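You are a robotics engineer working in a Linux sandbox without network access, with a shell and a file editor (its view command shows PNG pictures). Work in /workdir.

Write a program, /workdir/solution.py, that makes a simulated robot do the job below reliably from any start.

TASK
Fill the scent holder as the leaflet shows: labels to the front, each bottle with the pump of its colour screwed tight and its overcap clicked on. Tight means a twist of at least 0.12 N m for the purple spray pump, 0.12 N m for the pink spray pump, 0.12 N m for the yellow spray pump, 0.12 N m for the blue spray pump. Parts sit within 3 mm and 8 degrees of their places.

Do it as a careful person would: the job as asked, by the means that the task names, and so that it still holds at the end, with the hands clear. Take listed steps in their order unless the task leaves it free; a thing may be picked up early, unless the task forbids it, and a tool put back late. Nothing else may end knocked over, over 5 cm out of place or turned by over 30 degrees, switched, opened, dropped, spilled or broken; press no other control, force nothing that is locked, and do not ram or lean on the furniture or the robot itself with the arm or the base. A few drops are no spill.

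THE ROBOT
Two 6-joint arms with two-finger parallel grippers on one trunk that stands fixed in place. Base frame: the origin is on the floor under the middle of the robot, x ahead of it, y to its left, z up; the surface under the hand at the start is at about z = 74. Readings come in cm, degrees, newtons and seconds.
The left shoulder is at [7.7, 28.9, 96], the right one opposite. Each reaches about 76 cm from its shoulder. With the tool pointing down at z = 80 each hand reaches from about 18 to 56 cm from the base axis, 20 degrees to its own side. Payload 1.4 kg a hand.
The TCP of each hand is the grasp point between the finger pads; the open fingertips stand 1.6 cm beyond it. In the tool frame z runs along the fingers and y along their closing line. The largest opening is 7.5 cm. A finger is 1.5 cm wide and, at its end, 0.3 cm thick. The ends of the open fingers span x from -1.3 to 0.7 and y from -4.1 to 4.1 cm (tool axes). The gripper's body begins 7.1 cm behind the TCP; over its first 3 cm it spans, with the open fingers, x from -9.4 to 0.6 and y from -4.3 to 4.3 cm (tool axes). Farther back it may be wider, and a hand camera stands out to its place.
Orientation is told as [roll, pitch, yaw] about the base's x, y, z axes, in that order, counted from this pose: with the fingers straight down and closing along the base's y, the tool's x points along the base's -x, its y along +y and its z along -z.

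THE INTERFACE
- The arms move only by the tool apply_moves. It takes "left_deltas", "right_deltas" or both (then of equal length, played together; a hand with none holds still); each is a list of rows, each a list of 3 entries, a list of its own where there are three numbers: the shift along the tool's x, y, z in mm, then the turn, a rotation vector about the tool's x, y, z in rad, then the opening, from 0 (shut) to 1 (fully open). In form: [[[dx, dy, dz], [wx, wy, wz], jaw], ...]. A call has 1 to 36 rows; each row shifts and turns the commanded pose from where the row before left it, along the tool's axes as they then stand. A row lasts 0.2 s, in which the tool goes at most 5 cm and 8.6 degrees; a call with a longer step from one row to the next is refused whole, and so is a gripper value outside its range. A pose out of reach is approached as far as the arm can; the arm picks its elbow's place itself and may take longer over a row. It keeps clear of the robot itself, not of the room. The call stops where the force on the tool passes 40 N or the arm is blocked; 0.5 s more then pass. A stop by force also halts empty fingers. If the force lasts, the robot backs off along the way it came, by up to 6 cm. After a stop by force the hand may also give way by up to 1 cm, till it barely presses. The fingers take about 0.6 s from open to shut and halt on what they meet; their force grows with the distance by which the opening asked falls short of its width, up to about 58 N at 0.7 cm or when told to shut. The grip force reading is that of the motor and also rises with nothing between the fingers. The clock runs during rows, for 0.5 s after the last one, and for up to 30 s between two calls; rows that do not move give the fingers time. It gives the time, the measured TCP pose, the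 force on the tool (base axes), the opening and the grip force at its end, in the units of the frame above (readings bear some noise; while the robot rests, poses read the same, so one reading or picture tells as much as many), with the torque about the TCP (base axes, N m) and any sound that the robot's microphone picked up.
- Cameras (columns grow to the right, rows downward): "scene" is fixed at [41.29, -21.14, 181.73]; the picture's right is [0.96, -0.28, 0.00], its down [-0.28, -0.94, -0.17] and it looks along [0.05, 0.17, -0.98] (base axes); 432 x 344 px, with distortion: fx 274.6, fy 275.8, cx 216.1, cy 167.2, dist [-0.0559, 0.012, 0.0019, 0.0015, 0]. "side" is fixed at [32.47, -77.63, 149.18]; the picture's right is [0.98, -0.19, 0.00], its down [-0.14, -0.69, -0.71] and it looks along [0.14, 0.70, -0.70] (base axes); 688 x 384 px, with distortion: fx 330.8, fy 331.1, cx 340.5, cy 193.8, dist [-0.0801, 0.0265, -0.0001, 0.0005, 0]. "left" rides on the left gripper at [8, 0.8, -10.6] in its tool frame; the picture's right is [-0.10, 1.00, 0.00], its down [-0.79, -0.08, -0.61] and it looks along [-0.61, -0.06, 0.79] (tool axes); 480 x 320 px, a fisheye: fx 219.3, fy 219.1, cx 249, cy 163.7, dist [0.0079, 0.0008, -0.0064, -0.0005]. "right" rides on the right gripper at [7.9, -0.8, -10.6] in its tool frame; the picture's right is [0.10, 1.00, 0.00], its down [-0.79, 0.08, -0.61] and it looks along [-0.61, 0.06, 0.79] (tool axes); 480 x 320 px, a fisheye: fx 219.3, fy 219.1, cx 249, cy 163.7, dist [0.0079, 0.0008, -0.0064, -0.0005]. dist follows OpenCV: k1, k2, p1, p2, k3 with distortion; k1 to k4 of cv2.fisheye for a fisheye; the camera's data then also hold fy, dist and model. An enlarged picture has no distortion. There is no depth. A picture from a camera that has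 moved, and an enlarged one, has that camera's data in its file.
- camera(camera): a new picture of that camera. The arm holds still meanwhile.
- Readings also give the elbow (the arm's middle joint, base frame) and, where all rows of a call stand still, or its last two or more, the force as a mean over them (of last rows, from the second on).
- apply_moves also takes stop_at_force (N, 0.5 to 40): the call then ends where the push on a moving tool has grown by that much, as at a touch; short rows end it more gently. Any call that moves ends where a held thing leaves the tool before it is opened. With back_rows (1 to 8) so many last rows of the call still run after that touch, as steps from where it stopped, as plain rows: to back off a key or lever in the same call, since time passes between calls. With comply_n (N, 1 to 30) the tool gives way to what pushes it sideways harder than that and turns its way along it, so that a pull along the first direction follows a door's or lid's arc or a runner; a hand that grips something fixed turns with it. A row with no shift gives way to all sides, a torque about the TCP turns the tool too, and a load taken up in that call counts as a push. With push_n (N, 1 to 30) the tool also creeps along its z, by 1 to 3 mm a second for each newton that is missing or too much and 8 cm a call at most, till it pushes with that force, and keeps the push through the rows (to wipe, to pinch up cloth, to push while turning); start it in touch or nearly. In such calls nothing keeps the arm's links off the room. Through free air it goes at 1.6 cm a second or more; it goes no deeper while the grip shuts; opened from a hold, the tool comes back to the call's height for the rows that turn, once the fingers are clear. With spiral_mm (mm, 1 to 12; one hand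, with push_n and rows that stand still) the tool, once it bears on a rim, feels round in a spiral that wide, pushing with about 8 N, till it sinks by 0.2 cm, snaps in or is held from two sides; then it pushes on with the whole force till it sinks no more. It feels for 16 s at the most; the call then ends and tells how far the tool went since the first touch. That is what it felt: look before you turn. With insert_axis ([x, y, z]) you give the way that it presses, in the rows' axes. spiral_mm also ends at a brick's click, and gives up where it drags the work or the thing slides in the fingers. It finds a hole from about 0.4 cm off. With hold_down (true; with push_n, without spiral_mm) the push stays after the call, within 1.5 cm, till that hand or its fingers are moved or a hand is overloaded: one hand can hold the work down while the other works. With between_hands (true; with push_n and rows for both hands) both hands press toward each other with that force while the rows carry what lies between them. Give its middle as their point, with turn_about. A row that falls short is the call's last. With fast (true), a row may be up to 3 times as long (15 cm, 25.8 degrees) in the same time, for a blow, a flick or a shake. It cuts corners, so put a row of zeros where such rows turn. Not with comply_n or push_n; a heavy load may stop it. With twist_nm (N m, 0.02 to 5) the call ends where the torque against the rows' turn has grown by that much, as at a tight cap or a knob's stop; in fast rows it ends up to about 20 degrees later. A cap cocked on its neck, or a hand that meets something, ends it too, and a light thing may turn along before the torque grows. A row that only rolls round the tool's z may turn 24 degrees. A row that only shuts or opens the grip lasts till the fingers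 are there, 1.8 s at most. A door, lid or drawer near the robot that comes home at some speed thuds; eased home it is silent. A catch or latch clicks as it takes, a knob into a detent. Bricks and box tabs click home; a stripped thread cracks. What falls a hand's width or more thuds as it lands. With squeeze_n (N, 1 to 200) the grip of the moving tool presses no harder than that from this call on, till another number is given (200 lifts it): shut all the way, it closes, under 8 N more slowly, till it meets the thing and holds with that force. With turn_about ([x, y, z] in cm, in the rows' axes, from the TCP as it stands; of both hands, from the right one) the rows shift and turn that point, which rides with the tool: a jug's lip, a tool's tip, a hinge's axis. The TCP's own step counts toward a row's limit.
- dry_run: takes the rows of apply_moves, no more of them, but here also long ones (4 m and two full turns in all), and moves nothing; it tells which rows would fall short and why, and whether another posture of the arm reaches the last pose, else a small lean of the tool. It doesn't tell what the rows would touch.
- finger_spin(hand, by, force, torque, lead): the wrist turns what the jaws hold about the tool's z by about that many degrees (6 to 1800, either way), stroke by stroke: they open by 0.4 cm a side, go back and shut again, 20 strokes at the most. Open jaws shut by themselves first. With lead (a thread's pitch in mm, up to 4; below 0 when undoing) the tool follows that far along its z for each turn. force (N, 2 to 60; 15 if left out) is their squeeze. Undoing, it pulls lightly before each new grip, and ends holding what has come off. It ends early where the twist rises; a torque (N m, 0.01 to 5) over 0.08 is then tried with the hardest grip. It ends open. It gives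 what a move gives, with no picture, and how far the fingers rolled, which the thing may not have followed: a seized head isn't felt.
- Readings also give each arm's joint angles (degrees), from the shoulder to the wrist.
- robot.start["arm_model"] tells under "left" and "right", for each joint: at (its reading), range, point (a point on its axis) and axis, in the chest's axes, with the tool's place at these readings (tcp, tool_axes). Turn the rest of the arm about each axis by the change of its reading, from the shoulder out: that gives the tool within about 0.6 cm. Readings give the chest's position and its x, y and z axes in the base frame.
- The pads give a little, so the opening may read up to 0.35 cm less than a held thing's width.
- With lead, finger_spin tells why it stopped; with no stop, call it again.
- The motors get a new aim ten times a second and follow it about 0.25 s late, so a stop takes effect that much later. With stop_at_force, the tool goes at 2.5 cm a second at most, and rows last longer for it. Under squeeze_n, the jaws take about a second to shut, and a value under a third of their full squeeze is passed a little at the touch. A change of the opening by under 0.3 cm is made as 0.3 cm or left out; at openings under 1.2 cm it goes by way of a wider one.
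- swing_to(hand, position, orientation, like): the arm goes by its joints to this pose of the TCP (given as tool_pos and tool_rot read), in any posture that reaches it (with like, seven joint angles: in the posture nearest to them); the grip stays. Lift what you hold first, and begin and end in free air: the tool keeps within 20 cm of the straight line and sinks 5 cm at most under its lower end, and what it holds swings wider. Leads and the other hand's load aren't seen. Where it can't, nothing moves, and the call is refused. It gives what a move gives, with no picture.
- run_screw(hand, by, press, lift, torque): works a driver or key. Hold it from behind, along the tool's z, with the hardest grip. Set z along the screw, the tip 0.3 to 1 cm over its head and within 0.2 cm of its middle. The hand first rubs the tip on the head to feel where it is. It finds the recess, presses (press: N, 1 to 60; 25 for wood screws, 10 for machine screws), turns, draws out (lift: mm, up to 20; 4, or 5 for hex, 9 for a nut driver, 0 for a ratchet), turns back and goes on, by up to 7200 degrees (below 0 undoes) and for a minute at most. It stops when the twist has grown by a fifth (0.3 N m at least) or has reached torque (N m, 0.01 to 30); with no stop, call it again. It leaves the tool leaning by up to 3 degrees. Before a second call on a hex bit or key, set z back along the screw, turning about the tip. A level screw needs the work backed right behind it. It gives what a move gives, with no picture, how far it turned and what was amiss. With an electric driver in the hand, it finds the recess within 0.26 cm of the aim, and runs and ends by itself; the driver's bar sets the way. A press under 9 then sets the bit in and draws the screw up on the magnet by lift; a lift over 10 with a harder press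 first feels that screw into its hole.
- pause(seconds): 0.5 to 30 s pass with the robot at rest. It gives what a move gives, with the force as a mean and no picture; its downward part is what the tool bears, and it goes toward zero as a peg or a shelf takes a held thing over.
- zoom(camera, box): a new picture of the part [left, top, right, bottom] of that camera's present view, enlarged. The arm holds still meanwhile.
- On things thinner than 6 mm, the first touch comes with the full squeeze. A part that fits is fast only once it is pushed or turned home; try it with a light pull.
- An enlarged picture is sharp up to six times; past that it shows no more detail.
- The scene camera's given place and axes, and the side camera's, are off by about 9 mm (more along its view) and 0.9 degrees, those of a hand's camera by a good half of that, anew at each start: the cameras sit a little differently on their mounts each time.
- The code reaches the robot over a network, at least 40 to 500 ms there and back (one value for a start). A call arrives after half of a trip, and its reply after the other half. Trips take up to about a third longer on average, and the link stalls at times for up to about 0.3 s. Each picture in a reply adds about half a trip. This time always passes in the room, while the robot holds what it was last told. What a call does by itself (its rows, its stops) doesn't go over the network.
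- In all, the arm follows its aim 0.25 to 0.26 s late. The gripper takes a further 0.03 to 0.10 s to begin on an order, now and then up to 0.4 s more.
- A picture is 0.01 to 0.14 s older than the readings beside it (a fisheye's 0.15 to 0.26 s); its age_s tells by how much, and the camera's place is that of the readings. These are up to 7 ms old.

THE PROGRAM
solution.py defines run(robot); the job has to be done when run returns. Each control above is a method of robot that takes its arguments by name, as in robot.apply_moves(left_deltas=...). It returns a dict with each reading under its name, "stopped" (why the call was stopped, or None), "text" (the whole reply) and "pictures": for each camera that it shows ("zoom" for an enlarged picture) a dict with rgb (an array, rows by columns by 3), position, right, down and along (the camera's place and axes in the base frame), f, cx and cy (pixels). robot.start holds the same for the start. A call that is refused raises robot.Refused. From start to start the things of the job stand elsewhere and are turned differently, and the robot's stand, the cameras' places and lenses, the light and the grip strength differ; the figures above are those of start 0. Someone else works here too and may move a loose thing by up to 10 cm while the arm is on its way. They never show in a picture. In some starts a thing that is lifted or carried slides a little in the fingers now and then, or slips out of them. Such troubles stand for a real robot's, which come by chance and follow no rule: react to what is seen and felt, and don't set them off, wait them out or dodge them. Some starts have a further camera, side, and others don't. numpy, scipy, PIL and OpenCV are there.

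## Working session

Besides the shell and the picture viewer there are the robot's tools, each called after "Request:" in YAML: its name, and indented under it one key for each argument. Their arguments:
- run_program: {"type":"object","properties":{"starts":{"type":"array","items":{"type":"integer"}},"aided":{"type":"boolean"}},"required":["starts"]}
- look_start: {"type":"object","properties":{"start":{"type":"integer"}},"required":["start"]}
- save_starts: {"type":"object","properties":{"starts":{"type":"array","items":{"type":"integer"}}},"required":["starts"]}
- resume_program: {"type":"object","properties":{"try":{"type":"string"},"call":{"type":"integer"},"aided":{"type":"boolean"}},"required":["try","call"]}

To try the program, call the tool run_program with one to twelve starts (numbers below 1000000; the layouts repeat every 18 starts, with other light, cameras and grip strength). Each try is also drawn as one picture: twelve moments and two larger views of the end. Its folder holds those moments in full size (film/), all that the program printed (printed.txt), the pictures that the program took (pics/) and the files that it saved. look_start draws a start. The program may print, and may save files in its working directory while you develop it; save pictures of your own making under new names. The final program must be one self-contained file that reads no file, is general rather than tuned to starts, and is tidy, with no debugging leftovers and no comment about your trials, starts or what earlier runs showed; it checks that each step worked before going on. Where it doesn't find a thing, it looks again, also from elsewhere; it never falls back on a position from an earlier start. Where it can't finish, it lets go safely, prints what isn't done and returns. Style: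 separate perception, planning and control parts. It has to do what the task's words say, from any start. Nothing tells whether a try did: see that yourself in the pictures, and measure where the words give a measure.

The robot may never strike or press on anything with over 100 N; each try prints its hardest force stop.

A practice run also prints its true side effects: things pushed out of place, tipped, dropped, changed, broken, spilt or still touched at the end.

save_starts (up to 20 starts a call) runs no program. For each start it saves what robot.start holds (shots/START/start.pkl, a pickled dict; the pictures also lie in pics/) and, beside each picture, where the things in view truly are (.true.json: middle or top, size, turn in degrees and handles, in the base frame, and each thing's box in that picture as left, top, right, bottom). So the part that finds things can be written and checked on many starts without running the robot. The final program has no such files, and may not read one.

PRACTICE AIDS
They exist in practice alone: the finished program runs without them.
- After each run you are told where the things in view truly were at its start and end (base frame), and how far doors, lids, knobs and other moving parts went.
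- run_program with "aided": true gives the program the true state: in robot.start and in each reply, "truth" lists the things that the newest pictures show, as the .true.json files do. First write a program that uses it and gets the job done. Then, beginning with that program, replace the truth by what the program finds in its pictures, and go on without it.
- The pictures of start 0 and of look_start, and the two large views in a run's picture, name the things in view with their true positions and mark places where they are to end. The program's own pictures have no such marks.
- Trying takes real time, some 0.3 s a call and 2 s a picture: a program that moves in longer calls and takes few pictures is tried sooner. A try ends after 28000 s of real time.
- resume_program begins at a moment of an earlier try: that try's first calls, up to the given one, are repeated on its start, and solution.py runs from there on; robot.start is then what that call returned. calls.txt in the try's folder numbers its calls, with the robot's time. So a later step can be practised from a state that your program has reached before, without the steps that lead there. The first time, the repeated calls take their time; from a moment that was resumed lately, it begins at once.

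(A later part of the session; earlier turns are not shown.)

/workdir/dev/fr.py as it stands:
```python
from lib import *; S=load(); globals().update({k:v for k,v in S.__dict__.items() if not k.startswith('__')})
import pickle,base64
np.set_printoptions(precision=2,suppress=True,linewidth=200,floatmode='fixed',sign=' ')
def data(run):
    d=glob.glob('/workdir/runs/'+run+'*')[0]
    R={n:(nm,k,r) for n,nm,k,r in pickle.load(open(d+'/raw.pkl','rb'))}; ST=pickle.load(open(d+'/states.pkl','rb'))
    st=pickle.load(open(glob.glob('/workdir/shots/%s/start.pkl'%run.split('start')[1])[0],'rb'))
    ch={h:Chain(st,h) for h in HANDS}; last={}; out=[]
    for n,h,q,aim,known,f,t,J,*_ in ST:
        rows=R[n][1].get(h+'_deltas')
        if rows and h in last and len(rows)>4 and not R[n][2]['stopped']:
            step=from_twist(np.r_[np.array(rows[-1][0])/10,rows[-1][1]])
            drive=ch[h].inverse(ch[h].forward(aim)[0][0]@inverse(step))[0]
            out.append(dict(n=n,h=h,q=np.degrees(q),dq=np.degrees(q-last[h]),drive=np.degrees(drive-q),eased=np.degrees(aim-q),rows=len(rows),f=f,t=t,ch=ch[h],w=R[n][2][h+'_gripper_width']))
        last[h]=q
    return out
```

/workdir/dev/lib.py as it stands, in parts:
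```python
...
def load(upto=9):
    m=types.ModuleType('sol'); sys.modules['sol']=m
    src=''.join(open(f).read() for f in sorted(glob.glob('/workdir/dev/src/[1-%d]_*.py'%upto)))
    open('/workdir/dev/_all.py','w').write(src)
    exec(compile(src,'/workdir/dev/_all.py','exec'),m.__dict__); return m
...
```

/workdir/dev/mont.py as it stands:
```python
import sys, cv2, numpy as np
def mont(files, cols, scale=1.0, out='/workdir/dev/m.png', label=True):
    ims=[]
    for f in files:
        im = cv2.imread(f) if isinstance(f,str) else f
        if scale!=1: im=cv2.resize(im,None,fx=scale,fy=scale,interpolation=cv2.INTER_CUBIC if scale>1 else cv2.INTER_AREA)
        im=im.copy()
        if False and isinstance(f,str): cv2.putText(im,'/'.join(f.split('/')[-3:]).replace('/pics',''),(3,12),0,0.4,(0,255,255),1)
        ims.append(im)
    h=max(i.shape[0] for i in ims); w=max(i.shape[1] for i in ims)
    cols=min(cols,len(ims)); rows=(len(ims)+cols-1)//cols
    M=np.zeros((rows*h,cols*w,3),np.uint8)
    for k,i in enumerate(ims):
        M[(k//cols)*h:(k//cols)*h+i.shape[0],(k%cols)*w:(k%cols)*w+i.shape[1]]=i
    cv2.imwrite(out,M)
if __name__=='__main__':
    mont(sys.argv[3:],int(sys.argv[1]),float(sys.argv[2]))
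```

```bash
cd /workdir/dev && cp -r src src_bak5 && ls ../runs | tail -14 && cat lg.sh tr.py ov.sh && python3 - <<'E'
import pickle,glob
for d in sorted(glob.glob('/workdir/runs/038*')):
    R=pickle.load(open(d+'/raw.pkl','rb'))
    hits=[(n,name,[l for l in r['text'].split('\n') if 'reach' in l or 'short' in l]) for n,name,k,r in R if 'reach' in r['text'] or 'short by' in r['text']]
    print(d,len(R),len(hits))
    for h in hits[:4]: print('   ',h[0],h[1],h[2][0][:330])
E
```

```text
037_start4
037_start5
038_start1
038_start10
038_start11
038_start12
038_start2
038_start3
038_start4
038_start5
038_start6
038_start7
038_start8
038_start9
#!/bin/bash
# lg.sh run from to : log lines between call numbers (v as 4th argument: with fits)
cd /workdir/runs/$1*; awk -v a=$2 -v b=$3 '/^\[/{n=substr($1,2)+0} n>=a&&n<=b' log.txt | if [ "$4" = v ]; then cat; else grep -v " fit \| search "; fi | sed 's/\[ */[/g; s/  */ /g' | cut -c1-150
import sys
from fr import *
run,a,b=sys.argv[1],int(sys.argv[2]),int(sys.argv[3]); z=float(sys.argv[4]) if len(sys.argv)>4 else 2.5
d0=glob.glob('/workdir/runs/'+run+'*')[0]; ST=pickle.load(open(d0+'/states.pkl','rb')); D={d['n']:d for d in data(run)}
ch={d['h']:d['ch'] for d in D.values()}; last={}; pt=None
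f=lambda v,p=1:'['+' '.join('%.*f'%(p,x) for x in v)+']'
for n,h,q,aim,known,F,t,J,*_ in ST:
    T=ch[h].forward(q)[0][0]
    if a<=n<=b:
        if pt is None: pt=apply(inverse(T),apply(T,(0,0,PAD))-[0,0,z]); print('q',f(np.degrees(q),0))
        print(n,h[0],'p',f(apply(T,pt),2),'dq',f(np.degrees(q-last.get(h,q))),'drive',f(D[n]['drive']) if n in D else '','F',f(F,0))
    last[h]=q
#!/bin/bash
# ov.sh dir from to [cols scale]
cd /workdir/runs/$1*; python3 /workdir/dev/mont.py ${4:-5} ${5:-0.7} $(ls o*.jpg | awk -v a=$2 -v b=$3 '{n=substr($0,2,4)+0; if(n>=a&&n<=b)print}' | head -${6:-20})
/workdir/runs/038_start1 1305 0
/workdir/runs/038_start10 1643 1
    560 apply_moves right hand out of reach, approached as far as the arm can: row 1 (row 1: the arm can't take that pose from this posture; short by 0.0 cm and 4.0 degrees)
/workdir/runs/038_start11 1233 0
/workdir/runs/038_start12 1405 0
/workdir/runs/038_start2 1479 0
/workdir/runs/038_start3 1409 0
/workdir/runs/038_start4 1313 0
/workdir/runs/038_start5 1232 0
/workdir/runs/038_start6 1219 0
/workdir/runs/038_start7 1374 0
/workdir/runs/038_start8 1251 0
/workdir/runs/038_start9 1278 0
```

```bash
cd /workdir/dev && python3 - <<'E'
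import pickle,glob,numpy as np
np.set_printoptions(precision=1,suppress=True,linewidth=200)
d='/workdir/runs/038_start10'
R=pickle.load(open(d+'/raw.pkl','rb')); ST={s[0]:s for s in pickle.load(open(d+'/states.pkl','rb'))}
for n,name,k,r in R:
    if 535<=n<=566 and n in ST:
        s=ST[n]; rows=k.get('right_deltas',[]); 
        print(n,len(rows),'q',np.degrees(s[2]),'aim-q',np.degrees(s[3]-s[2]),'F',s[5], r['right_joint angles'][2])
# largest aim-q over all runs
for d in sorted(glob.glob('/workdir/runs/038*')):
    S=pickle.load(open(d+'/states.pkl','rb'))
    e=np.array([abs(np.degrees(s[3]-s[2])).max() for s in S]); el=np.array([np.degrees(s[2][2]) for s in S])
    print(d[-10:],np.percentile(e,[50,90,99,100]),'min elbow',el.min().round(1), 'min aim elbow',min(np.degrees(s[3][2]) for s in S).round(1))
E
./lg.sh 038_start10 440 565 | grep -v "line_up\|hoist" | head -70
```

```text
535 4 q [48.2 50.2 64.8 17.7 87.1 -1.6] aim-q [-0.   1.6 -1.   0.1  0.2 -0.1] F [-5.7 -6.2  0.3] 0.0
536 4 q [48.2 50.2 64.7 17.8 87.1 -1.6] aim-q [-0.   1.8 -0.9 -0.   0.2 -0.1] F [-1.1 -2.8  1. ] 0.0
537 4 q [48.3 50.6 64.7 17.7 87.2 -1.6] aim-q [-0.1  1.8 -0.9  0.   0.1 -0.1] F [-2.7 -3.2  1.8] 0.0
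538 4 q [48.2 50.7 64.7 17.7 87.1 -1.6] aim-q [-0.   2.1 -0.9  0.1  0.2 -0.1] F [-2.9 -4.9  1.9] 0.0
539 4 q [48.3 50.7 64.8 17.7 87.1 -1.6] aim-q [-0.1  2.4 -0.9  0.1  0.2 -0.1] F [-6.2 -7.7  1.9] 0.0
540 4 q [48.3 50.8 64.7 17.6 87.1 -1.6] aim-q [-0.1  2.7 -0.9  0.1  0.2 -0.1] F [-5.9 -7.8  2.9] 0.0
541 5 q [48.2 50.5 64.4 18.  87.2 -1.6] aim-q [ 0.  -1.8 -0.4 -0.5 -0.  -0.1] F [ 0.5  1.8 -1.5] 0.0
542 4 q [48.2 50.5 64.3 18.  87.2 -1.7] aim-q [-0.  -2.2 -0.3 -0.5 -0.   0. ] F [ 4.5  4.7 -1.2] 0.0
543 4 q [48.2 49.7 64.3 18.  87.2 -1.6] aim-q [ 0.  -1.7 -0.3 -0.5 -0.  -0.1] F [6.1 7.  0.3] 0.0
544 1 q [48.1 49.7 64.5 17.8 87.2 -1.6] aim-q [-0.  -0.1 -1.   0.1  0.1 -0.1] F [ 0.1  0.6 -0.7] 0.0
545 5 q [48.1 49.7 65.5 18.7 87.1 -1.3] aim-q [ 0.1 -1.1 -0.7  1.3  0.2  0.3] F [ 2.5  3.1 -1.6] 0.0
546 8 q [48.1 48.9 64.7 20.1 87.2 -1.3] aim-q [-0.  -0.1 -0.6  0.2  0.1 -0. ] F [-0.6 -1.6 -0.2] 0.0
547 8 q [48.1 49.  64.7 19.9 87.3 -1.3] aim-q [-0.1  0.3 -0.5  0.4  0.  -0. ] F [-0.4  1.   0.1] 0.0
548 8 q [48.2 49.6 64.8 19.7 87.3 -1.3] aim-q [-0.1 -0.  -0.4  0.6 -0.  -0. ] F [ 1.   1.2 -1.2] 0.0
551 6 q [48.1 49.6 64.8 19.7 87.4 -1.3] aim-q [-0.1  0.  -0.4  0.8 -0.  -0. ] F [-1.5 -3.  -0.7] 0.0
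552 4 q [48.1 49.6 64.8 20.  87.4 -1.3] aim-q [-0.1  0.  -0.4  0.8  0.  -0. ] F [-1.3 -1.  -0.7] 0.0
553 4 q [48.1 49.6 64.8 20.  87.2 -1.3] aim-q [-0.1  0.  -0.4  0.8  0.  -0. ] F [-2.9 -2.  -0.9] 0.0
554 4 q [48.1 49.7 64.8 19.9 87.2 -1.3] aim-q [-0.2  1.8 -0.4  0.9  0.  -0. ] F [0.2 0.5 2. ] 0.0
555 4 q [48.1 50.  65.  19.8 87.2 -1.3] aim-q [-0.1  1.9 -0.6  1.   0.  -0. ] F [-3.7 -4.2  1. ] 0.0
556 4 q [48.1 50.1 65.  19.8 87.2 -1.3] aim-q [-0.2  2.1 -0.6  1.   0.  -0. ] F [-4.9 -4.8  1.7] 0.0
557 4 q [48.1 50.2 65.  19.5 87.1 -1.3] aim-q [-0.1  2.4 -0.6  1.3  0.1 -0. ] F [-4.4 -5.6  1.9] 0.0
558 4 q [48.  50.4 64.9 19.2 87.1 -1.3] aim-q [-0.1  2.5 -0.5  1.6  0.1 -0. ] F [-3.7 -3.9  1.7] 0.0
559 4 q [48.1 50.6 64.7 19.2 87.3 -1.3] aim-q [-0.2  2.7 -0.3  1.6 -0.1 -0. ] F [-7.4 -6.8  2.7] 0.0
560 2 q [48.1 50.5 64.4 19.3 87.4 -1.3] aim-q [-0.2  2.8  0.   1.5 -0.2 -0. ] F [2.7 2.3 1.3] 0.0
561 8 q [48.1 44.7 71.3 15.4 87.5 -1.4] aim-q [ -0.2   4.1 -11.5  10.   -0.3   0.1] F [-2.4 -2.6 -1.9] 0.0
562 8 q [48.1 44.5 66.7 20.  87.3 -1.2] aim-q [ -0.1   6.  -12.8  11.   -0.1   0.2] F [-4.  -5.6 -1.1] 0.0
563 4 q [48.1 44.5 66.6 20.  87.3 -1.2] aim-q [ -0.2   6.  -12.7  11.   -0.1   0.2] F [-5.6 -5.4 -1.4] 0.0
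564 6 q [48.1 39.2 72.2 16.2 87.4 -1.2] aim-q [ -0.1   5.3 -11.2   9.5  -0.2   0.2] F [1.3 1.2 1.2] 0.0
566 13 q [-60.5   6.1 112.   58.9  85.6  -2.4] aim-q [ 3.  -3.  -8.   9.8  3.3  3.1] F [ 0.7 -0.1  0. ] 0.0
038_start1 [0.9 1.8 3.7 6. ] min elbow 31.0 min aim elbow 30.3
38_start10 [ 1.1  8.2 11.6 13.6] min elbow 30.9 min aim elbow 31.5
38_start11 [1.  2.  4.  6.2] min elbow 34.0 min aim elbow 31.2
38_start12 [0.8 2.1 4.5 6.8] min elbow 30.2 min aim elbow 29.0
038_start2 [1.1 2.7 5.6 6.4] min elbow 25.9 min aim elbow 31.4
038_start3 [0.9 1.8 2.8 5.4] min elbow 30.9 min aim elbow 31.4
038_start4 [0.8 1.8 4.  6.7] min elbow 31.4 min aim elbow 31.6
038_start5 [0.9 1.9 3.6 5.8] min elbow 29.6 min aim elbow 30.9
038_start6 [1.  2.2 4.6 6.8] min elbow 33.0 min aim elbow 30.0
038_start7 [1.  2.2 3.5 6.1] min elbow 27.8 min aim elbow 27.2
038_start8 [1.  1.8 3.1 5.3] min elbow 33.0 min aim elbow 34.6
038_start9 [0.9 1.8 3.9 5.8] min elbow 32.7 min aim elbow 31.9
[440 837s] plunge 0.58 [-0.23 -0.36 -0.58] [-3.8 -5.5 3.3] in 9
[446 849s] settle [-0.54 -0.5 0.09] -> [-0.1 -0.04 -0.21] 0.17 in 3
[447 849s] held 1 0.94 [0.02 0.02 -0.02] [-0.18 -0.04 -0. ] xyz [46.69 14.34 85.02] yaw 149.7 lean 0.2
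[448 849s] stack 0.00 xyz [46.58 14.43 74.45] yaw -90.8 lean 0.7
[455 862s] plunge 0.62 [0.13 -0.02 -0.62] [-4.1 -3.8 2.8] in 6
[459 868s] settle [0.09 0.07 0.18] -> [0.09 0.07 0.18] 0.16 in 0
[460 868s] held 1 0.93 [0.02 0.02 -0.02] [-0.32 0.03 0.01] xyz [46.63 14.5 84.61] yaw 149.9 lean 0.3
[461 868s] stack 0.00 xyz [46.49 14.49 74.47] yaw -90.7 lean 0.6
[470 886s] plunge 0.55 [0.03 -0.27 -0.55] [-6.3 -6.9 3.7] in 6
[478 900s] settle [0.12 -0.35 -0.01] -> [-0.17 -0.1 -0.31] 0.27 in 4
[479 900s] held 1 0.96 [0.02 0.02 -0.02] [-0.2 -0.04 -0.01] xyz [46.9 14.65 85.09] yaw 149.6 lean 0.4
[480 900s] stack 0.00 xyz [46.53 14.39 74.4 ] yaw -90.7 lean 0.7
[488 916s] plunge 0.67 [-0.22 -0.18 -0.67] [-6.9 -6.4 3.1] in 5
[496 929s] settle [-0.58 -0.23 -0.45] -> [0.07 -0.02 -0.22] 0.15 in 2
[497 929s] held 1 0.94 [0.02 0.02 -0.02] [-0.88 0.02 0.01] xyz [46.45 14.46 84.96] yaw 149.7 lean 0.6
[498 929s] stack 0.00 xyz [46.47 14.47 74.44] yaw -90.6 lean 0.5
[509 950s] plunge 0.62 [0.06 -0.12 -0.62] [-4.2 -5.2 2.8] in 7
[513 956s] settle [-0.08 -0.2 0.05] -> [-0.08 -0.2 0.05] 0.22 in 0
[514 956s] held 1 0.93 [0.02 0.01 -0.02] [-0.69 -0.05 0. ] xyz [46.69 14.59 84.68] yaw 149.7 lean 0.7
[515 956s] stack 0.00 xyz [46.61 14.4 74.46] yaw -90.6 lean 0.6
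[524 973s] plunge 0.58 [-0.14 -0.14 -0.58] [-5.8 -5.4 3.8] in 7
[528 979s] settle [0.08 0.09 0.01] -> [0.08 0.09 0.01] 0.15 in 0
[529 979s] held 1 0.95 [0.02 0.01 -0.02] [-0.69 0.07 -0.01] xyz [46.9 14.68 84.73] yaw 149.7 lean 1.2
[530 979s] stack 0.00 xyz [46.5 14.52 74.43] yaw -90.1 lean 0.6
[540 997s] plunge 0.66 [-0.19 -0.45 -0.66] [-5.9 -7.8 2.9] in 6
[548 1013s] settle [-0.6 -0.74 -0.39] -> [-0.03 -0.14 0.04] 0.14 in 4
[549 1013s] held 1 0.94 [0.02 0.02 -0.02] [-0.67 -0. -0.01] xyz [46.41 14.39 84.71] yaw 149.7 lean 0.1
[550 1013s] stack 0.00 xyz [46.48 14.46 74.43] yaw -90.7 lean 0.1
[559 1029s] plunge 0.57 [-0.05 0.04 -0.57] [-7.4 -6.8 2.7] in 6
[559 1029s] SETBACK the purple pump does not go in ['install', 'carry', 'insert', 'feed']
[559 1029s] release right
[560 1031s] TEXT right hand out of reach, approached as far as the arm can: row 1 (row 1: the arm can't take that pose from this posture; short by 0.0
[562 1036s] TROUBLE purple pump the purple pump does not go in
[562 1036s] CHECKPOINT rec
[562 1036s] recover purple pump
[563 1037s] withdraw right
[564 1040s] find purple pump
[564 1040s] go right xyz [19. -50. 97.] head -58 lean 0
```

```bash
cd /workdir/dev && ./lg.sh 038_start10 330 440 | grep -v "hoist" | head -50; echo ......; ./lg.sh 038_start10 564 700 | grep -v "hoist" | head -70
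```

```text
[330 654s] settle [0.18 0.57 -0.18] -> [0.19 -0. 0.11] 0.20 in 1
[333 662s] settle [-0.19 0.01 -0.47] -> [0.08 0.05 0. ] 0.09 in 2
[337 669s] settle [0.22 -0.04 0.07] -> [0.04 -0. 0.13] 0.14 in 3
[343 682s] held 1 0.98 [0.03 0.06 -0.02] [0.05 -0.04 -0.02] xyz [56.46 -28.93 89.48] yaw 92.8 lean 0.9
[343 682s] insert right purple pump
[343 682s] go right xyz [46.4 14.1 95.2] head 50 lean 40
[346 692s] held 1 0.94 [0.03 0.07 -0.03] [0.05 -0.17 -0.03] xyz [46.87 14.34 93.83] yaw 149.7 lean 0.3
[347 692s] stack 0.00 xyz [46.96 14.65 74.79] yaw -90.3 lean 0.5
[349 698s] settle [0.14 0.19 -1.89] -> [-0.03 -0.03 -0.2 ] 0.13 in 2
[350 698s] held 1 0.95 [0.03 0.06 -0.02] [-0.17 -0.15 -0.03] xyz [47.12 14.6 92.14] yaw 149.3 lean 0.2
[351 698s] stack 0.00 xyz [47.02 14.6 74.81] yaw -90.4 lean 0.5
[351 698s] line_up [-0.01 -0.12 -0.68] -> [-0.01 -0.12 -0.68] 0.08 in 0
[355 706s] plunge 0.04 [0.14 0.03 -0.04] [-3.7 -4.2 0.1] in 4
[358 711s] sink -0.43 [0.04 -0.09 0.43] [3.2 2.9 0.6] in 3
[358 711s] FED purple pump 0.70 tries 1 [0. 0.]
[359 711s] held 1 0.93 [0.03 0.05 -0.02] [-0.26 -0.06 -0.01] xyz [47.17 14.69 87.8 ] yaw 149.6 lean 0.9
[360 711s] stack 0.00 xyz [46.93 14.44 74.69] yaw -90.6 lean 0.5
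[362 716s] sink -0.19 [0.1 -0.04 0.19] [0.4 0.7 -2.1] in 2
[363 716s] held 1 0.95 [0.02 0.05 -0.03] [-0.18 0.09 0. ] xyz [46.86 14.44 85.64] yaw 149.5 lean 0.7
[364 716s] stack 0.00 xyz [46.72 14.34 74.53] yaw -90.7 lean 0.6
[365 719s] settle [-0.04 -0.04 -0.77] -> [0. 0.06 0.31] 0.20 in 1
[366 719s] held 1 0.91 [0.01 0.01 -0.03] [-0.11 0.07 -0. ] xyz [46.88 14.41 84.56] yaw 149.4 lean 0.7
[367 719s] stack 0.00 xyz [46.8 14.37 74.51] yaw -90.8 lean 0.6
[372 729s] line_up [0.06 0.08 -0.2 ] -> [-0.07 -0.02 -0.35] 0.03 in 5
[378 739s] plunge 0.60 [-0.02 -0.11 -0.6 ] [-2.6 -4.2 3.2] in 6
[380 742s] settle [0.01 0. 0.11] -> [0.01 0. 0.11] 0.11 in 0
[381 742s] held 1 0.94 [0.02 0.02 -0.03] [-0.02 -0.06 -0. ] xyz [46.99 14.54 84.71] yaw 149.1 lean 0.6
[382 742s] stack 0.00 xyz [46.58 14.51 74.5 ] yaw -90.6 lean 0.6
[388 756s] line_up [-0.2 0.13 -0.4 ] -> [-0.06 -0.06 -0.52] 0.01 in 6
[396 769s] plunge 0.54 [-0.07 -0.25 -0.54] [-7.5 -7.7 2.1] in 8
[400 776s] settle [-0.23 -0.32 0.19] -> [-0.01 -0.06 -0.09] 0.08 in 2
[401 776s] held 1 0.93 [0.02 0.02 -0.02] [-0.18 -0.01 -0. ] xyz [46.66 14.52 84.9 ] yaw 149.5 lean 0.4
[402 776s] stack 0.00 xyz [46.59 14.44 74.44] yaw -90.7 lean 0.7
[403 779s] line_up [0.01 -0.13 -0.66] -> [-0.06 -0.09 -0.68] 0.03 in 1
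[410 791s] plunge 0.63 [0.04 0.03 -0.63] [-4.6 -3.9 3.1] in 7
[412 794s] settle [0.11 0.05 0.12] -> [0.11 0.05 0.12] 0.14 in 0
[413 794s] held 1 0.93 [0.02 0.01 -0.02] [-0.18 -0.02 -0. ] xyz [46.62 14.44 84.61] yaw 149.5 lean 0.3
[414 794s] stack 0.00 xyz [46.55 14.43 74.48] yaw -90.7 lean 0.6
[416 799s] line_up [0.05 0.05 -0.34] -> [-0.03 -0.06 -0.41] 0.02 in 2
[422 809s] plunge 0.60 [0. -0.07 -0.6 ] [-5.7 -6.8 2.3] in 6
[425 814s] settle [0.05 0.07 -0.31] -> [0.05 0.07 -0.31] 0.20 in 0
[426 814s] held 1 0.95 [0.02 0.02 -0.02] [-0.23 -0.04 -0. ] xyz [46.79 14.63 85.09] yaw 149.6 lean 0.9
[427 814s] stack 0.00 xyz [46.63 14.42 74.49] yaw -90.7 lean 0.6
[431 822s] line_up [0.14 0.06 -0.8 ] -> [-0.12 -0.15 -1.02] 0.01 in 4
[440 837s] plunge 0.58 [-0.23 -0.36 -0.58] [-3.8 -5.5 3.3] in 9
......
[564 1040s] find purple pump
[564 1040s] go right xyz [19. -50. 97.] head -58 lean 0
[575 1051s] SURVEY [] missing ['purple pump']
[575 1051s] spot purple pump [46.77 14.57 85.3 ]
[575 1051s] go left xyz [36.1 17.8 98.7] head -21 lean 30
[577 1064s] inspect purple pump
[577 1064s] go left xyz [41.2 15.3 96.9] head -21 lean 20
[579 1068s] PLAN purple pump xyz [46.58 14.3 84.31] yaw -89.0 lean 7.9 left xyz [46.3 13.9 86.3] head 51 lean 23 final
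[579 1068s] pick left purple pump xyz [0.2 -0.1 2.1] head 140 lean 15
[579 1068s] go left xyz [46.3 13.9 91.3] head 51 lean 23
[585 1080s] settle [-0.12 0.27 0.36] -> [0.05 0.01 0.34] 0.11 in 1
[592 1096s] settle [-0.09 0.05 -0.66] -> [0.14 0. 0.18] 0.23 in 6
[596 1103s] settle [0.1 -0.16 0.19] -> [-0.01 0.03 -0.06] 0.07 in 3
[602 1116s] held 1 0.93 [-0.04 0.04 -0.04] [-0.29 0.23 -0.02] xyz [46.46 14.52 92.97] yaw -92.1 lean 8.4
[602 1116s] insert left purple pump
[602 1116s] go left xyz [46.5 14.7 95.6] head -25 lean 15
[604 1122s] held 1 0.96 [-0.03 0.04 -0.03] [-0.03 0.32 0.01] xyz [46.98 14.49 93.61] yaw -165.3 lean 0.5
[605 1122s] stack 0.00 xyz [46.78 14.85 74.85] yaw -89.8 lean 0.2
[607 1127s] settle [-0.18 0.34 -1.65] -> [-0.11 -0.12 -0.09] 0.17 in 2
[608 1127s] held 1 0.99 [-0.02 0.04 -0.02] [-0.04 0.31 0.02] xyz [47. 14.83 92.06] yaw -165.3 lean 0.3
[609 1127s] stack 0.00 xyz [46.84 14.91 74.89] yaw -89.8 lean 0.1
[610 1130s] line_up [-0.07 -0.07 -0.56] -> [-0.07 0.03 -0.58] 0.07 in 1
[614 1136s] plunge -0.26 [0.46 -0.09 0.26] [-4.4 1.6 -1.3] in 4
[619 1146s] sink 0.10 [0.06 0.06 -0.1 ] [4.7 -1.8 0. ] in 5
[619 1146s] FED purple pump 0.70 tries 1 [0. 0.]
[620 1146s] held 1 0.98 [-0.03 0.04 -0.02] [0.19 0.52 0.02] xyz [46.86 14.77 88.42] yaw -165.7 lean 0.3
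[621 1146s] stack 0.00 xyz [46.79 14.8 74.94] yaw -89.8 lean 0.0
[626 1156s] sink -0.45 [-0.2 0. 0.45] [0.9 -0.1 0.7] in 5
[627 1156s] held 1 1.00 [-0.01 0.02 -0.02] [0. 0.24 0.01] xyz [46.98 14.72 85.62] yaw -165.5 lean 0.3
[628 1156s] stack 0.00 xyz [46.76 14.82 74.82] yaw -89.8 lean 0.2
[630 1162s] settle [-0.11 -0.07 -0.46] -> [0.01 0.03 -0.13] 0.08 in 2
[631 1162s] held 1 0.98 [-0. 0.01 -0.02] [-0.01 0.3 0. ] xyz [46.87 14.66 85.26] yaw -165.7 lean 0.3
[632 1162s] stack 0.00 xyz [46.73 14.81 74.85] yaw -90.4 lean 0.2
[633 1165s] line_up [-0.01 0.02 -0.59] -> [-0.14 0.08 -0.6 ] 0.03 in 1
[638 1173s] plunge 0.04 [0.1 0.02 -0.04] [-1.5 0.1 4.2] in 5
[638 1173s] FED purple pump 0.90 tries 1 [0.09 -0.05]
[638 1173s] release left
[641 1179s] screw purple pump
[641 1179s] Stroke(hand='left', lean=15, first=np.int64(85), last=np.int64(-130))
[641 1179s] go left xyz [46.8 14.3 91. ] head 85 lean 15
[643 1186s] stack 9.09 xyz [46.29 14.66 74.83] yaw -90.3 lean 0.5
[645 1191s] settle [-0.28 0.08 -0.13] -> [-0.06 -0.06 0. ] 0.09 in 1
[647 1195s] twist 0.035 head 77 [1.9 -1.3 -0.7]
[648 1195s] stack 9.09 xyz [46.47 14.7 74.85] yaw -92.0 lean 0.5
[652 1206s] settle [0.11 0.07 0.06] -> [-0.09 -0.05 -0.02] 0.10 in 4
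[654 1211s] twist 0.006 head 54 [3. -1.5 -0.1]
[655 1214s] twist 0.069 head 31 [2.1 -1. -0.9]
[656 1217s] twist 0.097 head 8 [4.3 -0.6 0.5]
[657 1220s] twist 0.034 head -15 [2.8 -0.7 -1.1]
[658 1223s] twist 0.068 head -38 [-3.3 1.4 0. ]
[659 1226s] twist 0.029 head -61 [-1.4 0. -0.1]
[660 1228s] twist 0.038 head -84 [-0.2 0.3 0.1]
[661 1231s] twist 0.068 head -107 [-5.7 1.6 -0.1]
[662 1234s] twist 0.058 head -130 [-1. 0.3 -1.3]
[664 1236s] stack 9.09 xyz [46.55 14.61 74.68] yaw -89.8 lean 0.3
[666 1244s] stack 9.09 xyz [46.58 14.82 74.63] yaw -92.6 lean 0.3
[669 1252s] settle [0.21 -0. -0.16] -> [-0.02 0.05 0.07] 0.09 in 3
[671 1257s] twist 0.026 head 54 [4.9 -2.6 0.4]
[672 1260s] twist 0.060 head 31 [3.9 -1.2 -0.6]
[673 1263s] twist 0.067 head 8 [6.1 -3. 0.3]
[674 1266s] twist 0.067 head -15 [1.5 -0.8 -0.1]
[675 1269s] twist 0.057 head -38 [-3.6 1.3 0.3]
[676 1272s] twist 0.097 head -60 [-5.2 1.2 -0.2]
[677 1275s] twist 0.051 head -84 [-5.3 1.9 0.2]
[678 1277s] twist 0.036 head -107 [-1.1 0.6 0.2]
[679 1280s] twist 0.035 head -130 [-3.6 0.2 0.4]
[681 1282s] stack 9.09 xyz [46.52 14.44 74.52] yaw -90.9 lean 0.2
[683 1290s] stack 9.09 xyz [46.56 14.82 74.43] yaw -91.9 lean 0.4
[686 1298s] settle [-0.13 0.03 -0.21] -> [-0.1 0.02 0.03] 0.11 in 3
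[688 1304s] twist 0.085 head 54 [3.2 -1.3 0.1]
```

```bash
cd /workdir/dev && cat a1.py; python3 a1.py 038 insert | cut -c1-200 | head -80
```

```text
import re,glob,sys
for f in sorted(glob.glob('/workdir/runs/%s*/log.txt'%sys.argv[1]),key=lambda f:int(f.split('start')[1].split('/')[0])):
    L=open(f).read().split('\n'); print(f.split('/')[-2]); cur=None; pl=[]
    for i,l in enumerate(L):
        w=l.split()
        if len(w)<3: continue
        if w[2] in('seat','insert','cover'): cur=' '.join(w[2:])+' '+L[i+1+(('[19.' in L[i+1].replace('[ ','[')) )].split('xyz')[-1]; pl=[]
        if w[2]=='plunge': pl.append(w[3])
        if w[2]=='FED' or 'does not go in' in l and w[2]=='SETBACK':
            if sys.argv[2] in cur and (len(sys.argv)<4 or sys.argv[3] in l or 'SETB' in l): print('  ',w[0],cur,'|',' '.join(pl),'|',' '.join(w[8:])[:30])
            pl=[]
038_start1
   [418 insert right purple pump  [48.4  4.9 95.2] head 40 lean 30 | -0.29 | [0. 0.]
   [433 insert right purple pump  [48.4  4.9 95.2] head 40 lean 30 | 0.06 | [0.07 0.07]
   [574 insert right pink pump  [48.4 -2.3 95.5] head 35 lean 25 | -0.13 | [0. 0.]
   [594 insert right pink pump  [48.4 -2.3 95.5] head 35 lean 25 | 0.10 | [0.08 0.06]
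   [735 insert right yellow pump  [48.4 -9.2 95.4] head -10 lean 30 | -0.09 | [0. 0.]
   [764 insert right yellow pump  [48.4 -9.2 95.4] head -10 lean 30 | 0.16 | [ 0.1 -0.01]
   [894 insert right blue pump  [ 48.6 -16.5  95.3] head 0 lean 20 | -0.26 | [0. 0.]
   [925 insert right blue pump  [ 48.6 -16.5  95.3] head 0 lean 20 | 0.83 0.13 | [0.23 0.01]
038_start2
   [483 insert right purple pump  [48.8  8.7 95.5] head 44 lean 35 | -0.54 | [0. 0.]
   [504 insert right purple pump  [48.8  8.7 95.5] head 44 lean 35 | 0.07 | [0.07 0.07]
   [756 insert right pink pump  [48.9  1.7 95.4] head 34 lean 25 | -0.56 | [0. 0.]
   [775 insert right pink pump  [48.9  1.7 95.4] head 34 lean 25 | -0.00 | [0.08 0.06]
   [1059 insert right yellow pump  [48.5 -5.4 95.4] head 4 lean 25 | -0.18 | [0. 0.]
   [1099 insert right yellow pump  [48.5 -5.4 95.4] head 4 lean 25 | 0.70 0.05 | [0.23 0.03]
   [1237 insert right blue pump  [ 48.3 -12.5  95.6] head -6 lean 20 | -0.30 | [0. 0.]
   [1260 insert right blue pump  [ 48.3 -12.5  95.6] head -6 lean 20 | 0.03 | [ 0.1 -0. ]
038_start3
   [796 insert right purple pump  [47.4  4.7 95.3] head 40 lean 29 | -0.04 | [0. 0.]
   [809 insert right purple pump  [47.4  4.7 95.3] head 40 lean 29 | 0.03 | [0.07 0.07]
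   [942 insert right pink pump  [47.5 -2.4 95.4] head 35 lean 20 | -0.33 | [0. 0.]
   [960 insert right pink pump  [47.5 -2.4 95.4] head 35 lean 20 | 0.04 | [0.08 0.06]
   [1095 insert right yellow pump  [47.4 -9.4 95.4] head 0 lean 25 | -0.18 | [0. 0.]
   [1120 insert right yellow pump  [47.4 -9.4 95.4] head 0 lean 25 | 0.05 | [0.1 0.01]
038_start4
   [322 insert right purple pump  [47.6  9.9 95.4] head 46 lean 36 | -0.37 | [0. 0.]
   [353 insert right purple pump  [47.6  9.9 95.4] head 46 lean 36 | 0.05 | [0.07 0.08]
   [481 insert right pink pump  [47.9  3.  95.4] head 36 lean 25 | -1.07 | [0. 0.]
   [528 insert right pink pump  [47.9  3.  95.4] head 36 lean 25 | 0.68 0.03 | [0.18 0.15]
   [738 insert right yellow pump  [47.8 -4.1 95.4] head 1 lean 25 | -0.04 | [0. 0.]
   [758 insert right yellow pump  [47.8 -4.1 95.4] head 1 lean 25 | 0.11 | [0.1 0.01]
   [901 insert right blue pump  [ 48.  -11.3  95.4] head 6 lean 20 | -0.00 | [0. 0.]
   [925 insert right blue pump  [ 48.  -11.3  95.4] head 6 lean 20 | 0.11 | [0.1 0.02]
038_start5
   [377 insert right purple pump  [47.3  9.7 95.3] head 45 lean 35 | -0.99 | [0. 0.]
   [415 insert right purple pump  [47.3  9.7 95.3] head 45 lean 35 | 0.75 0.08 | [0.15 0.17]
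   [528 insert right pink pump  [47.3  2.5 95.4] head 40 lean 24 | -0.96 | [0. 0.]
   [548 insert right pink pump  [47.3  2.5 95.4] head 40 lean 24 | 0.05 | [0.07 0.07]
   [671 insert right yellow pump  [47.3 -4.2 95.3] head -10 lean 30 | -0.61 | [0. 0.]
   [693 insert right yellow pump  [47.3 -4.2 95.3] head -10 lean 30 | 0.09 | [ 0.1 -0.01]
   [820 insert right blue pump  [ 47.5 -11.6  95.4] head 25 lean 25 | -0.21 | [0. 0.]
   [853 insert right blue pump  [ 47.5 -11.6  95.4] head 25 lean 25 | 0.72 0.04 | [0.2 0.11]
038_start6
   [350 insert right purple pump  [47.3  4.7 95.2] head 40 lean 30 | 0.04 | [0. 0.]
   [372 insert right purple pump  [47.3  4.7 95.2] head 40 lean 30 | 0.03 | [0.07 0.07]
   [503 insert right pink pump  [47.6 -2.3 95.4] head 35 lean 20 | -0.54 | [0. 0.]
   [521 insert right pink pump  [47.6 -2.3 95.4] head 35 lean 20 | 0.04 | [0.08 0.06]
   [653 insert right yellow pump  [47.3 -9.5 95.4] head 0 lean 20 | -0.21 | [0. 0.]
   [677 insert right yellow pump  [47.3 -9.5 95.4] head 0 lean 20 | 0.06 | [0.1 0.01]
   [800 insert right blue pump  [ 47.5 -16.7  95.5] head 20 lean 15 | -0.25 | [0. 0.]
   [820 insert right blue pump  [ 47.5 -16.7  95.5] head 20 lean 15 | 0.15 | [0.09 0.04]
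038_start7
   [458 insert right purple pump  [48.1  9.2 95.2] head 40 lean 35 | -0.28 | [0. 0.]
   [498 insert right purple pump  [48.1  9.2 95.2] head 40 lean 35 | 0.78 0.06 | [0.17 0.16]
   [628 insert right pink pump  [48.2  2.1 95.4] head 35 lean 25 | 0.02 | [0. 0.]
   [646 insert right pink pump  [48.2  2.1 95.4] head 35 lean 25 | 0.04 | [0.08 0.06]
   [783 insert right yellow pump  [48.3 -4.9 95.4] head 30 lean 20 | -0.08 | [0. 0.]
   [810 insert right yellow pump  [48.3 -4.9 95.4] head 30 lean 20 | 0.08 | [0.08 0.06]
   [940 insert right blue pump  [ 48.5 -12.   95.4] head 25 lean 15 | -0.60 | [0. 0.]
   [959 insert right blue pump  [ 48.5 -12.   95.4] head 25 lean 15 | 0.12 | [0.09 0.05]
038_start8
   [576 insert right pink pump  [46.6  7.  95.4] head 40 lean 30 | -0.16 | [0. 0.]
   [596 insert right pink pump  [46.6  7.  95.4] head 40 lean 30 | 0.04 | [0.07 0.07]
   [728 insert right yellow pump  [46.7 -0.1 95.4] head 35 lean 20 | -0.42 | [0. 0.]
   [772 insert right yellow pump  [46.7 -0.1 95.4] head 35 lean 20 | 0.68 0.05 | [0.18 0.14]
   [912 insert right blue pump  [46.8 -7.2 95.4] head 30 lean 15 | -0.15 | [0. 0.]
   [934 insert right blue pump  [46.8 -7.2 95.4] head 30 lean 15 | 0.04 | [0.08 0.06]
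038_start9
   [391 insert right purple pump  [47.8 14.6 95.3] head 50 lean 40 | -0.46 | [0. 0.]
   [415 insert right purple pump  [47.8 14.6 95.3] head 50 lean 40 | 0.05 | [0.06 0.08]
   [536 insert right pink pump  [47.5  7.4 95.4] head 40 lean 30 | -0.81 | [0. 0.]
   [559 insert right pink pump  [47.5  7.4 95.4] head 40 lean 30 | 0.02 | [0.07 0.07]
   [693 insert right yellow pump  [47.4  0.7 95.3] head -10 lean 40 | 0.01 | [0. 0.]
   [716 insert right yellow pump  [47.4  0.7 95.3] head -10 lean 40 | 0.04 | [ 0.1 -0.01]
   [862 insert right blue pump  [47.4 -6.7 95.4] head 10 lean 25 | -0.33 | [0. 0.]
   [884 insert right blue pump  [47.4 -6.7 95.4] head 10 lean 25 | 0.07 | [0.1 0.02]
038_start10
   [358 insert right purple pump  [46.4 14.1 95.2] head 50 lean 40 | 0.04 | [0. 0.]
   [559 insert right purple pump  [46.4 14.1 95.2] head 50 lean 40 | 0.60 0.54 0.63 0.60 0.58 0.62 0.55 0.67 0.62 0.58 0.66 0.57 | go in ['install', 'carry', 'in
```

```bash
cd /workdir/dev && ./ov.sh 038_start10 366 415 4 0.9 12; ls ../runs/038_start10/film | head -20
```

```text
00_0s.png
01_94s.png
02_168s.png
03_330s.png
04_516s.png
05_884s.png
06_1091s.png
07_1495s.png
08_1843s.png
09_2531s.png
10_2959s.png
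11_3306s.png
```

View /workdir/dev/m.png

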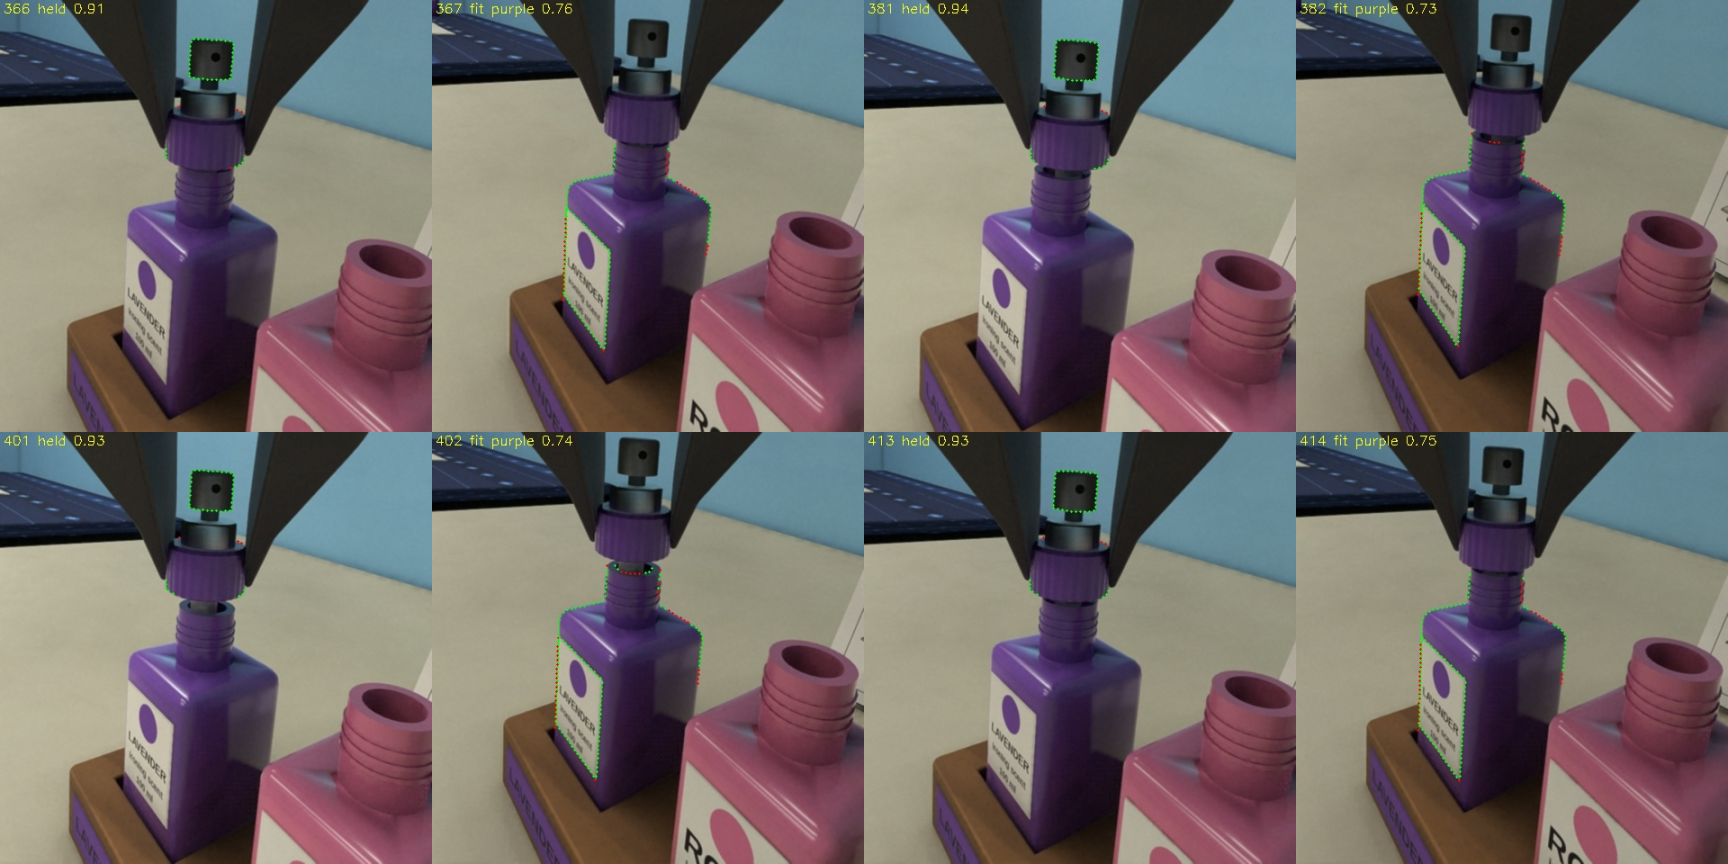

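```bash
cd /workdir/runs && for d in $(ls -d 038_* | sort -t t -k3 -n); do echo $d; grep -h "MOVED" $d/log.txt | grep -v "MOVED stand" | cut -c1-170; grep -h "SETBACK" $d/log.txt | cut -c1-130 | awk '{k=$4$5$6$7$8$9; if(c[k]++<2)print}'; done
```

```text
038_start1
[1005 2061s] SETBACK the purple cap is not where it was ['install', 'carry', 'pick', 'locate']
038_start2
[511 1022s] SETBACK the purple pump is not in its place ['screw', 'sight', '<lambda>', 'sight_stack']
[527 1052s] SETBACK the purple pump is not in its place ['screw', 'sight', '<lambda>', 'sight_stack']
[782 1547s] SETBACK the pink pump is not in its place ['screw', 'sight', '<lambda>', 'sight_stack']
[800 1583s] SETBACK the pink pump is not in its place ['screw', 'sight', '<lambda>', 'sight_stack']
[816 1613s] SETBACK the pink pump is not where it was ['install', 'carry', 'inspect', 'locate']
[888 1752s] SETBACK the pink pump is not where it was ['install', 'carry', 'inspect', 'locate']
038_start3
[127 226s] SETBACK the left arm was stopped: stopped in row 7 (left hand): the held thing left the tool; the commanded pose is now
[276 517s] SETBACK the right arm was stopped: stopped in row 8 (right hand): the held thing left the tool; the commanded pose is n
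038_start4
[535 944s] SETBACK the pink bottle is not in its pocket ['screw', 'sight', '<lambda>', 'sight_stack']
[554 982s] SETBACK no hand can bring the pink pump to its place ['work', 'install', 'carry', 'transfer']
[574 1024s] SETBACK no hand can bring the pink pump to its place ['work', 'install', 'carry', 'transfer']
038_start5
038_start6
[901 1846s] SETBACK something is in the way of the purple cap ['install', 'carry', 'pick', 'look_around']
[921 1881s] SETBACK something is in the way of the purple cap ['install', 'carry', 'pick', 'look_around']
038_start7
[1208 2251s] SETBACK the yellow cap is not where it was ['install', 'carry', 'pick', 'locate']
038_start8
[22 22s] SETBACK the holder does not show well ['_ppp', 'prepare', 'calibrate', 'sight_holder']
[59 107s] SETBACK no hand can bring the purple bottle to its place ['work', 'install', 'carry', 'transfer']
[74 132s] SETBACK no hand can bring the purple bottle to its place ['work', 'install', 'carry', 'transfer']
038_start9
038_start10
[829 1586s] MOVED yellow cap xyz [39.79 -9.63 74.  ] yaw -0.5 lean 0.0 -> xyz [ 35.75 -12.39  75.23] yaw 128.2 lean 90.0
[559 1029s] SETBACK the purple pump does not go in ['install', 'carry', 'insert', 'feed']
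[762 1467s] SETBACK the pink bottle is not in its pocket ['sight', 'sight_axis', '<lambda>', 'sight_stack']
[809 1558s] SETBACK the fingers miss the pink pump ['work', 'install', 'carry', 'pick']
[833 1603s] SETBACK no hand can bring the pink pump to its place ['work', 'install', 'carry', 'transfer']
[848 1632s] SETBACK no hand can bring the pink pump to its place ['work', 'install', 'carry', 'transfer']
[1039 2024s] SETBACK the right arm was stopped: stopped in row 6 (right hand): the held thing left the tool; the commanded pose is
[1121 2170s] SETBACK the yellow pump is not in its place ['screw', 'sight', '<lambda>', 'sight_stack']
[1141 2220s] SETBACK no hand can bring the yellow pump to its place ['work', 'install', 'carry', 'transfer']
[1161 2267s] SETBACK no hand can bring the yellow pump to its place ['work', 'install', 'carry', 'transfer']
[1219 2406s] SETBACK the yellow pump is not where it was ['install', 'carry', 'inspect', 'locate']
[1326 2627s] SETBACK the yellow pump is not where it was ['install', 'carry', 'inspect', 'locate']
[1623 3263s] SETBACK the blue bottle is not in its pocket ['click', 'sight', '<lambda>', 'sight_stack']
038_start11
[264 466s] SETBACK the blue bottle does not sit in the fingers as it should ['install', 'carry', 'set_down', 'check_hold']
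[267 469s] SETBACK the blue bottle does not sit in the fingers as it should ['work', 'install', 'recover', 'check_hold']
[945 1851s] SETBACK the purple cap is not where it was ['install', 'carry', 'pick', 'locate']
038_start12
```

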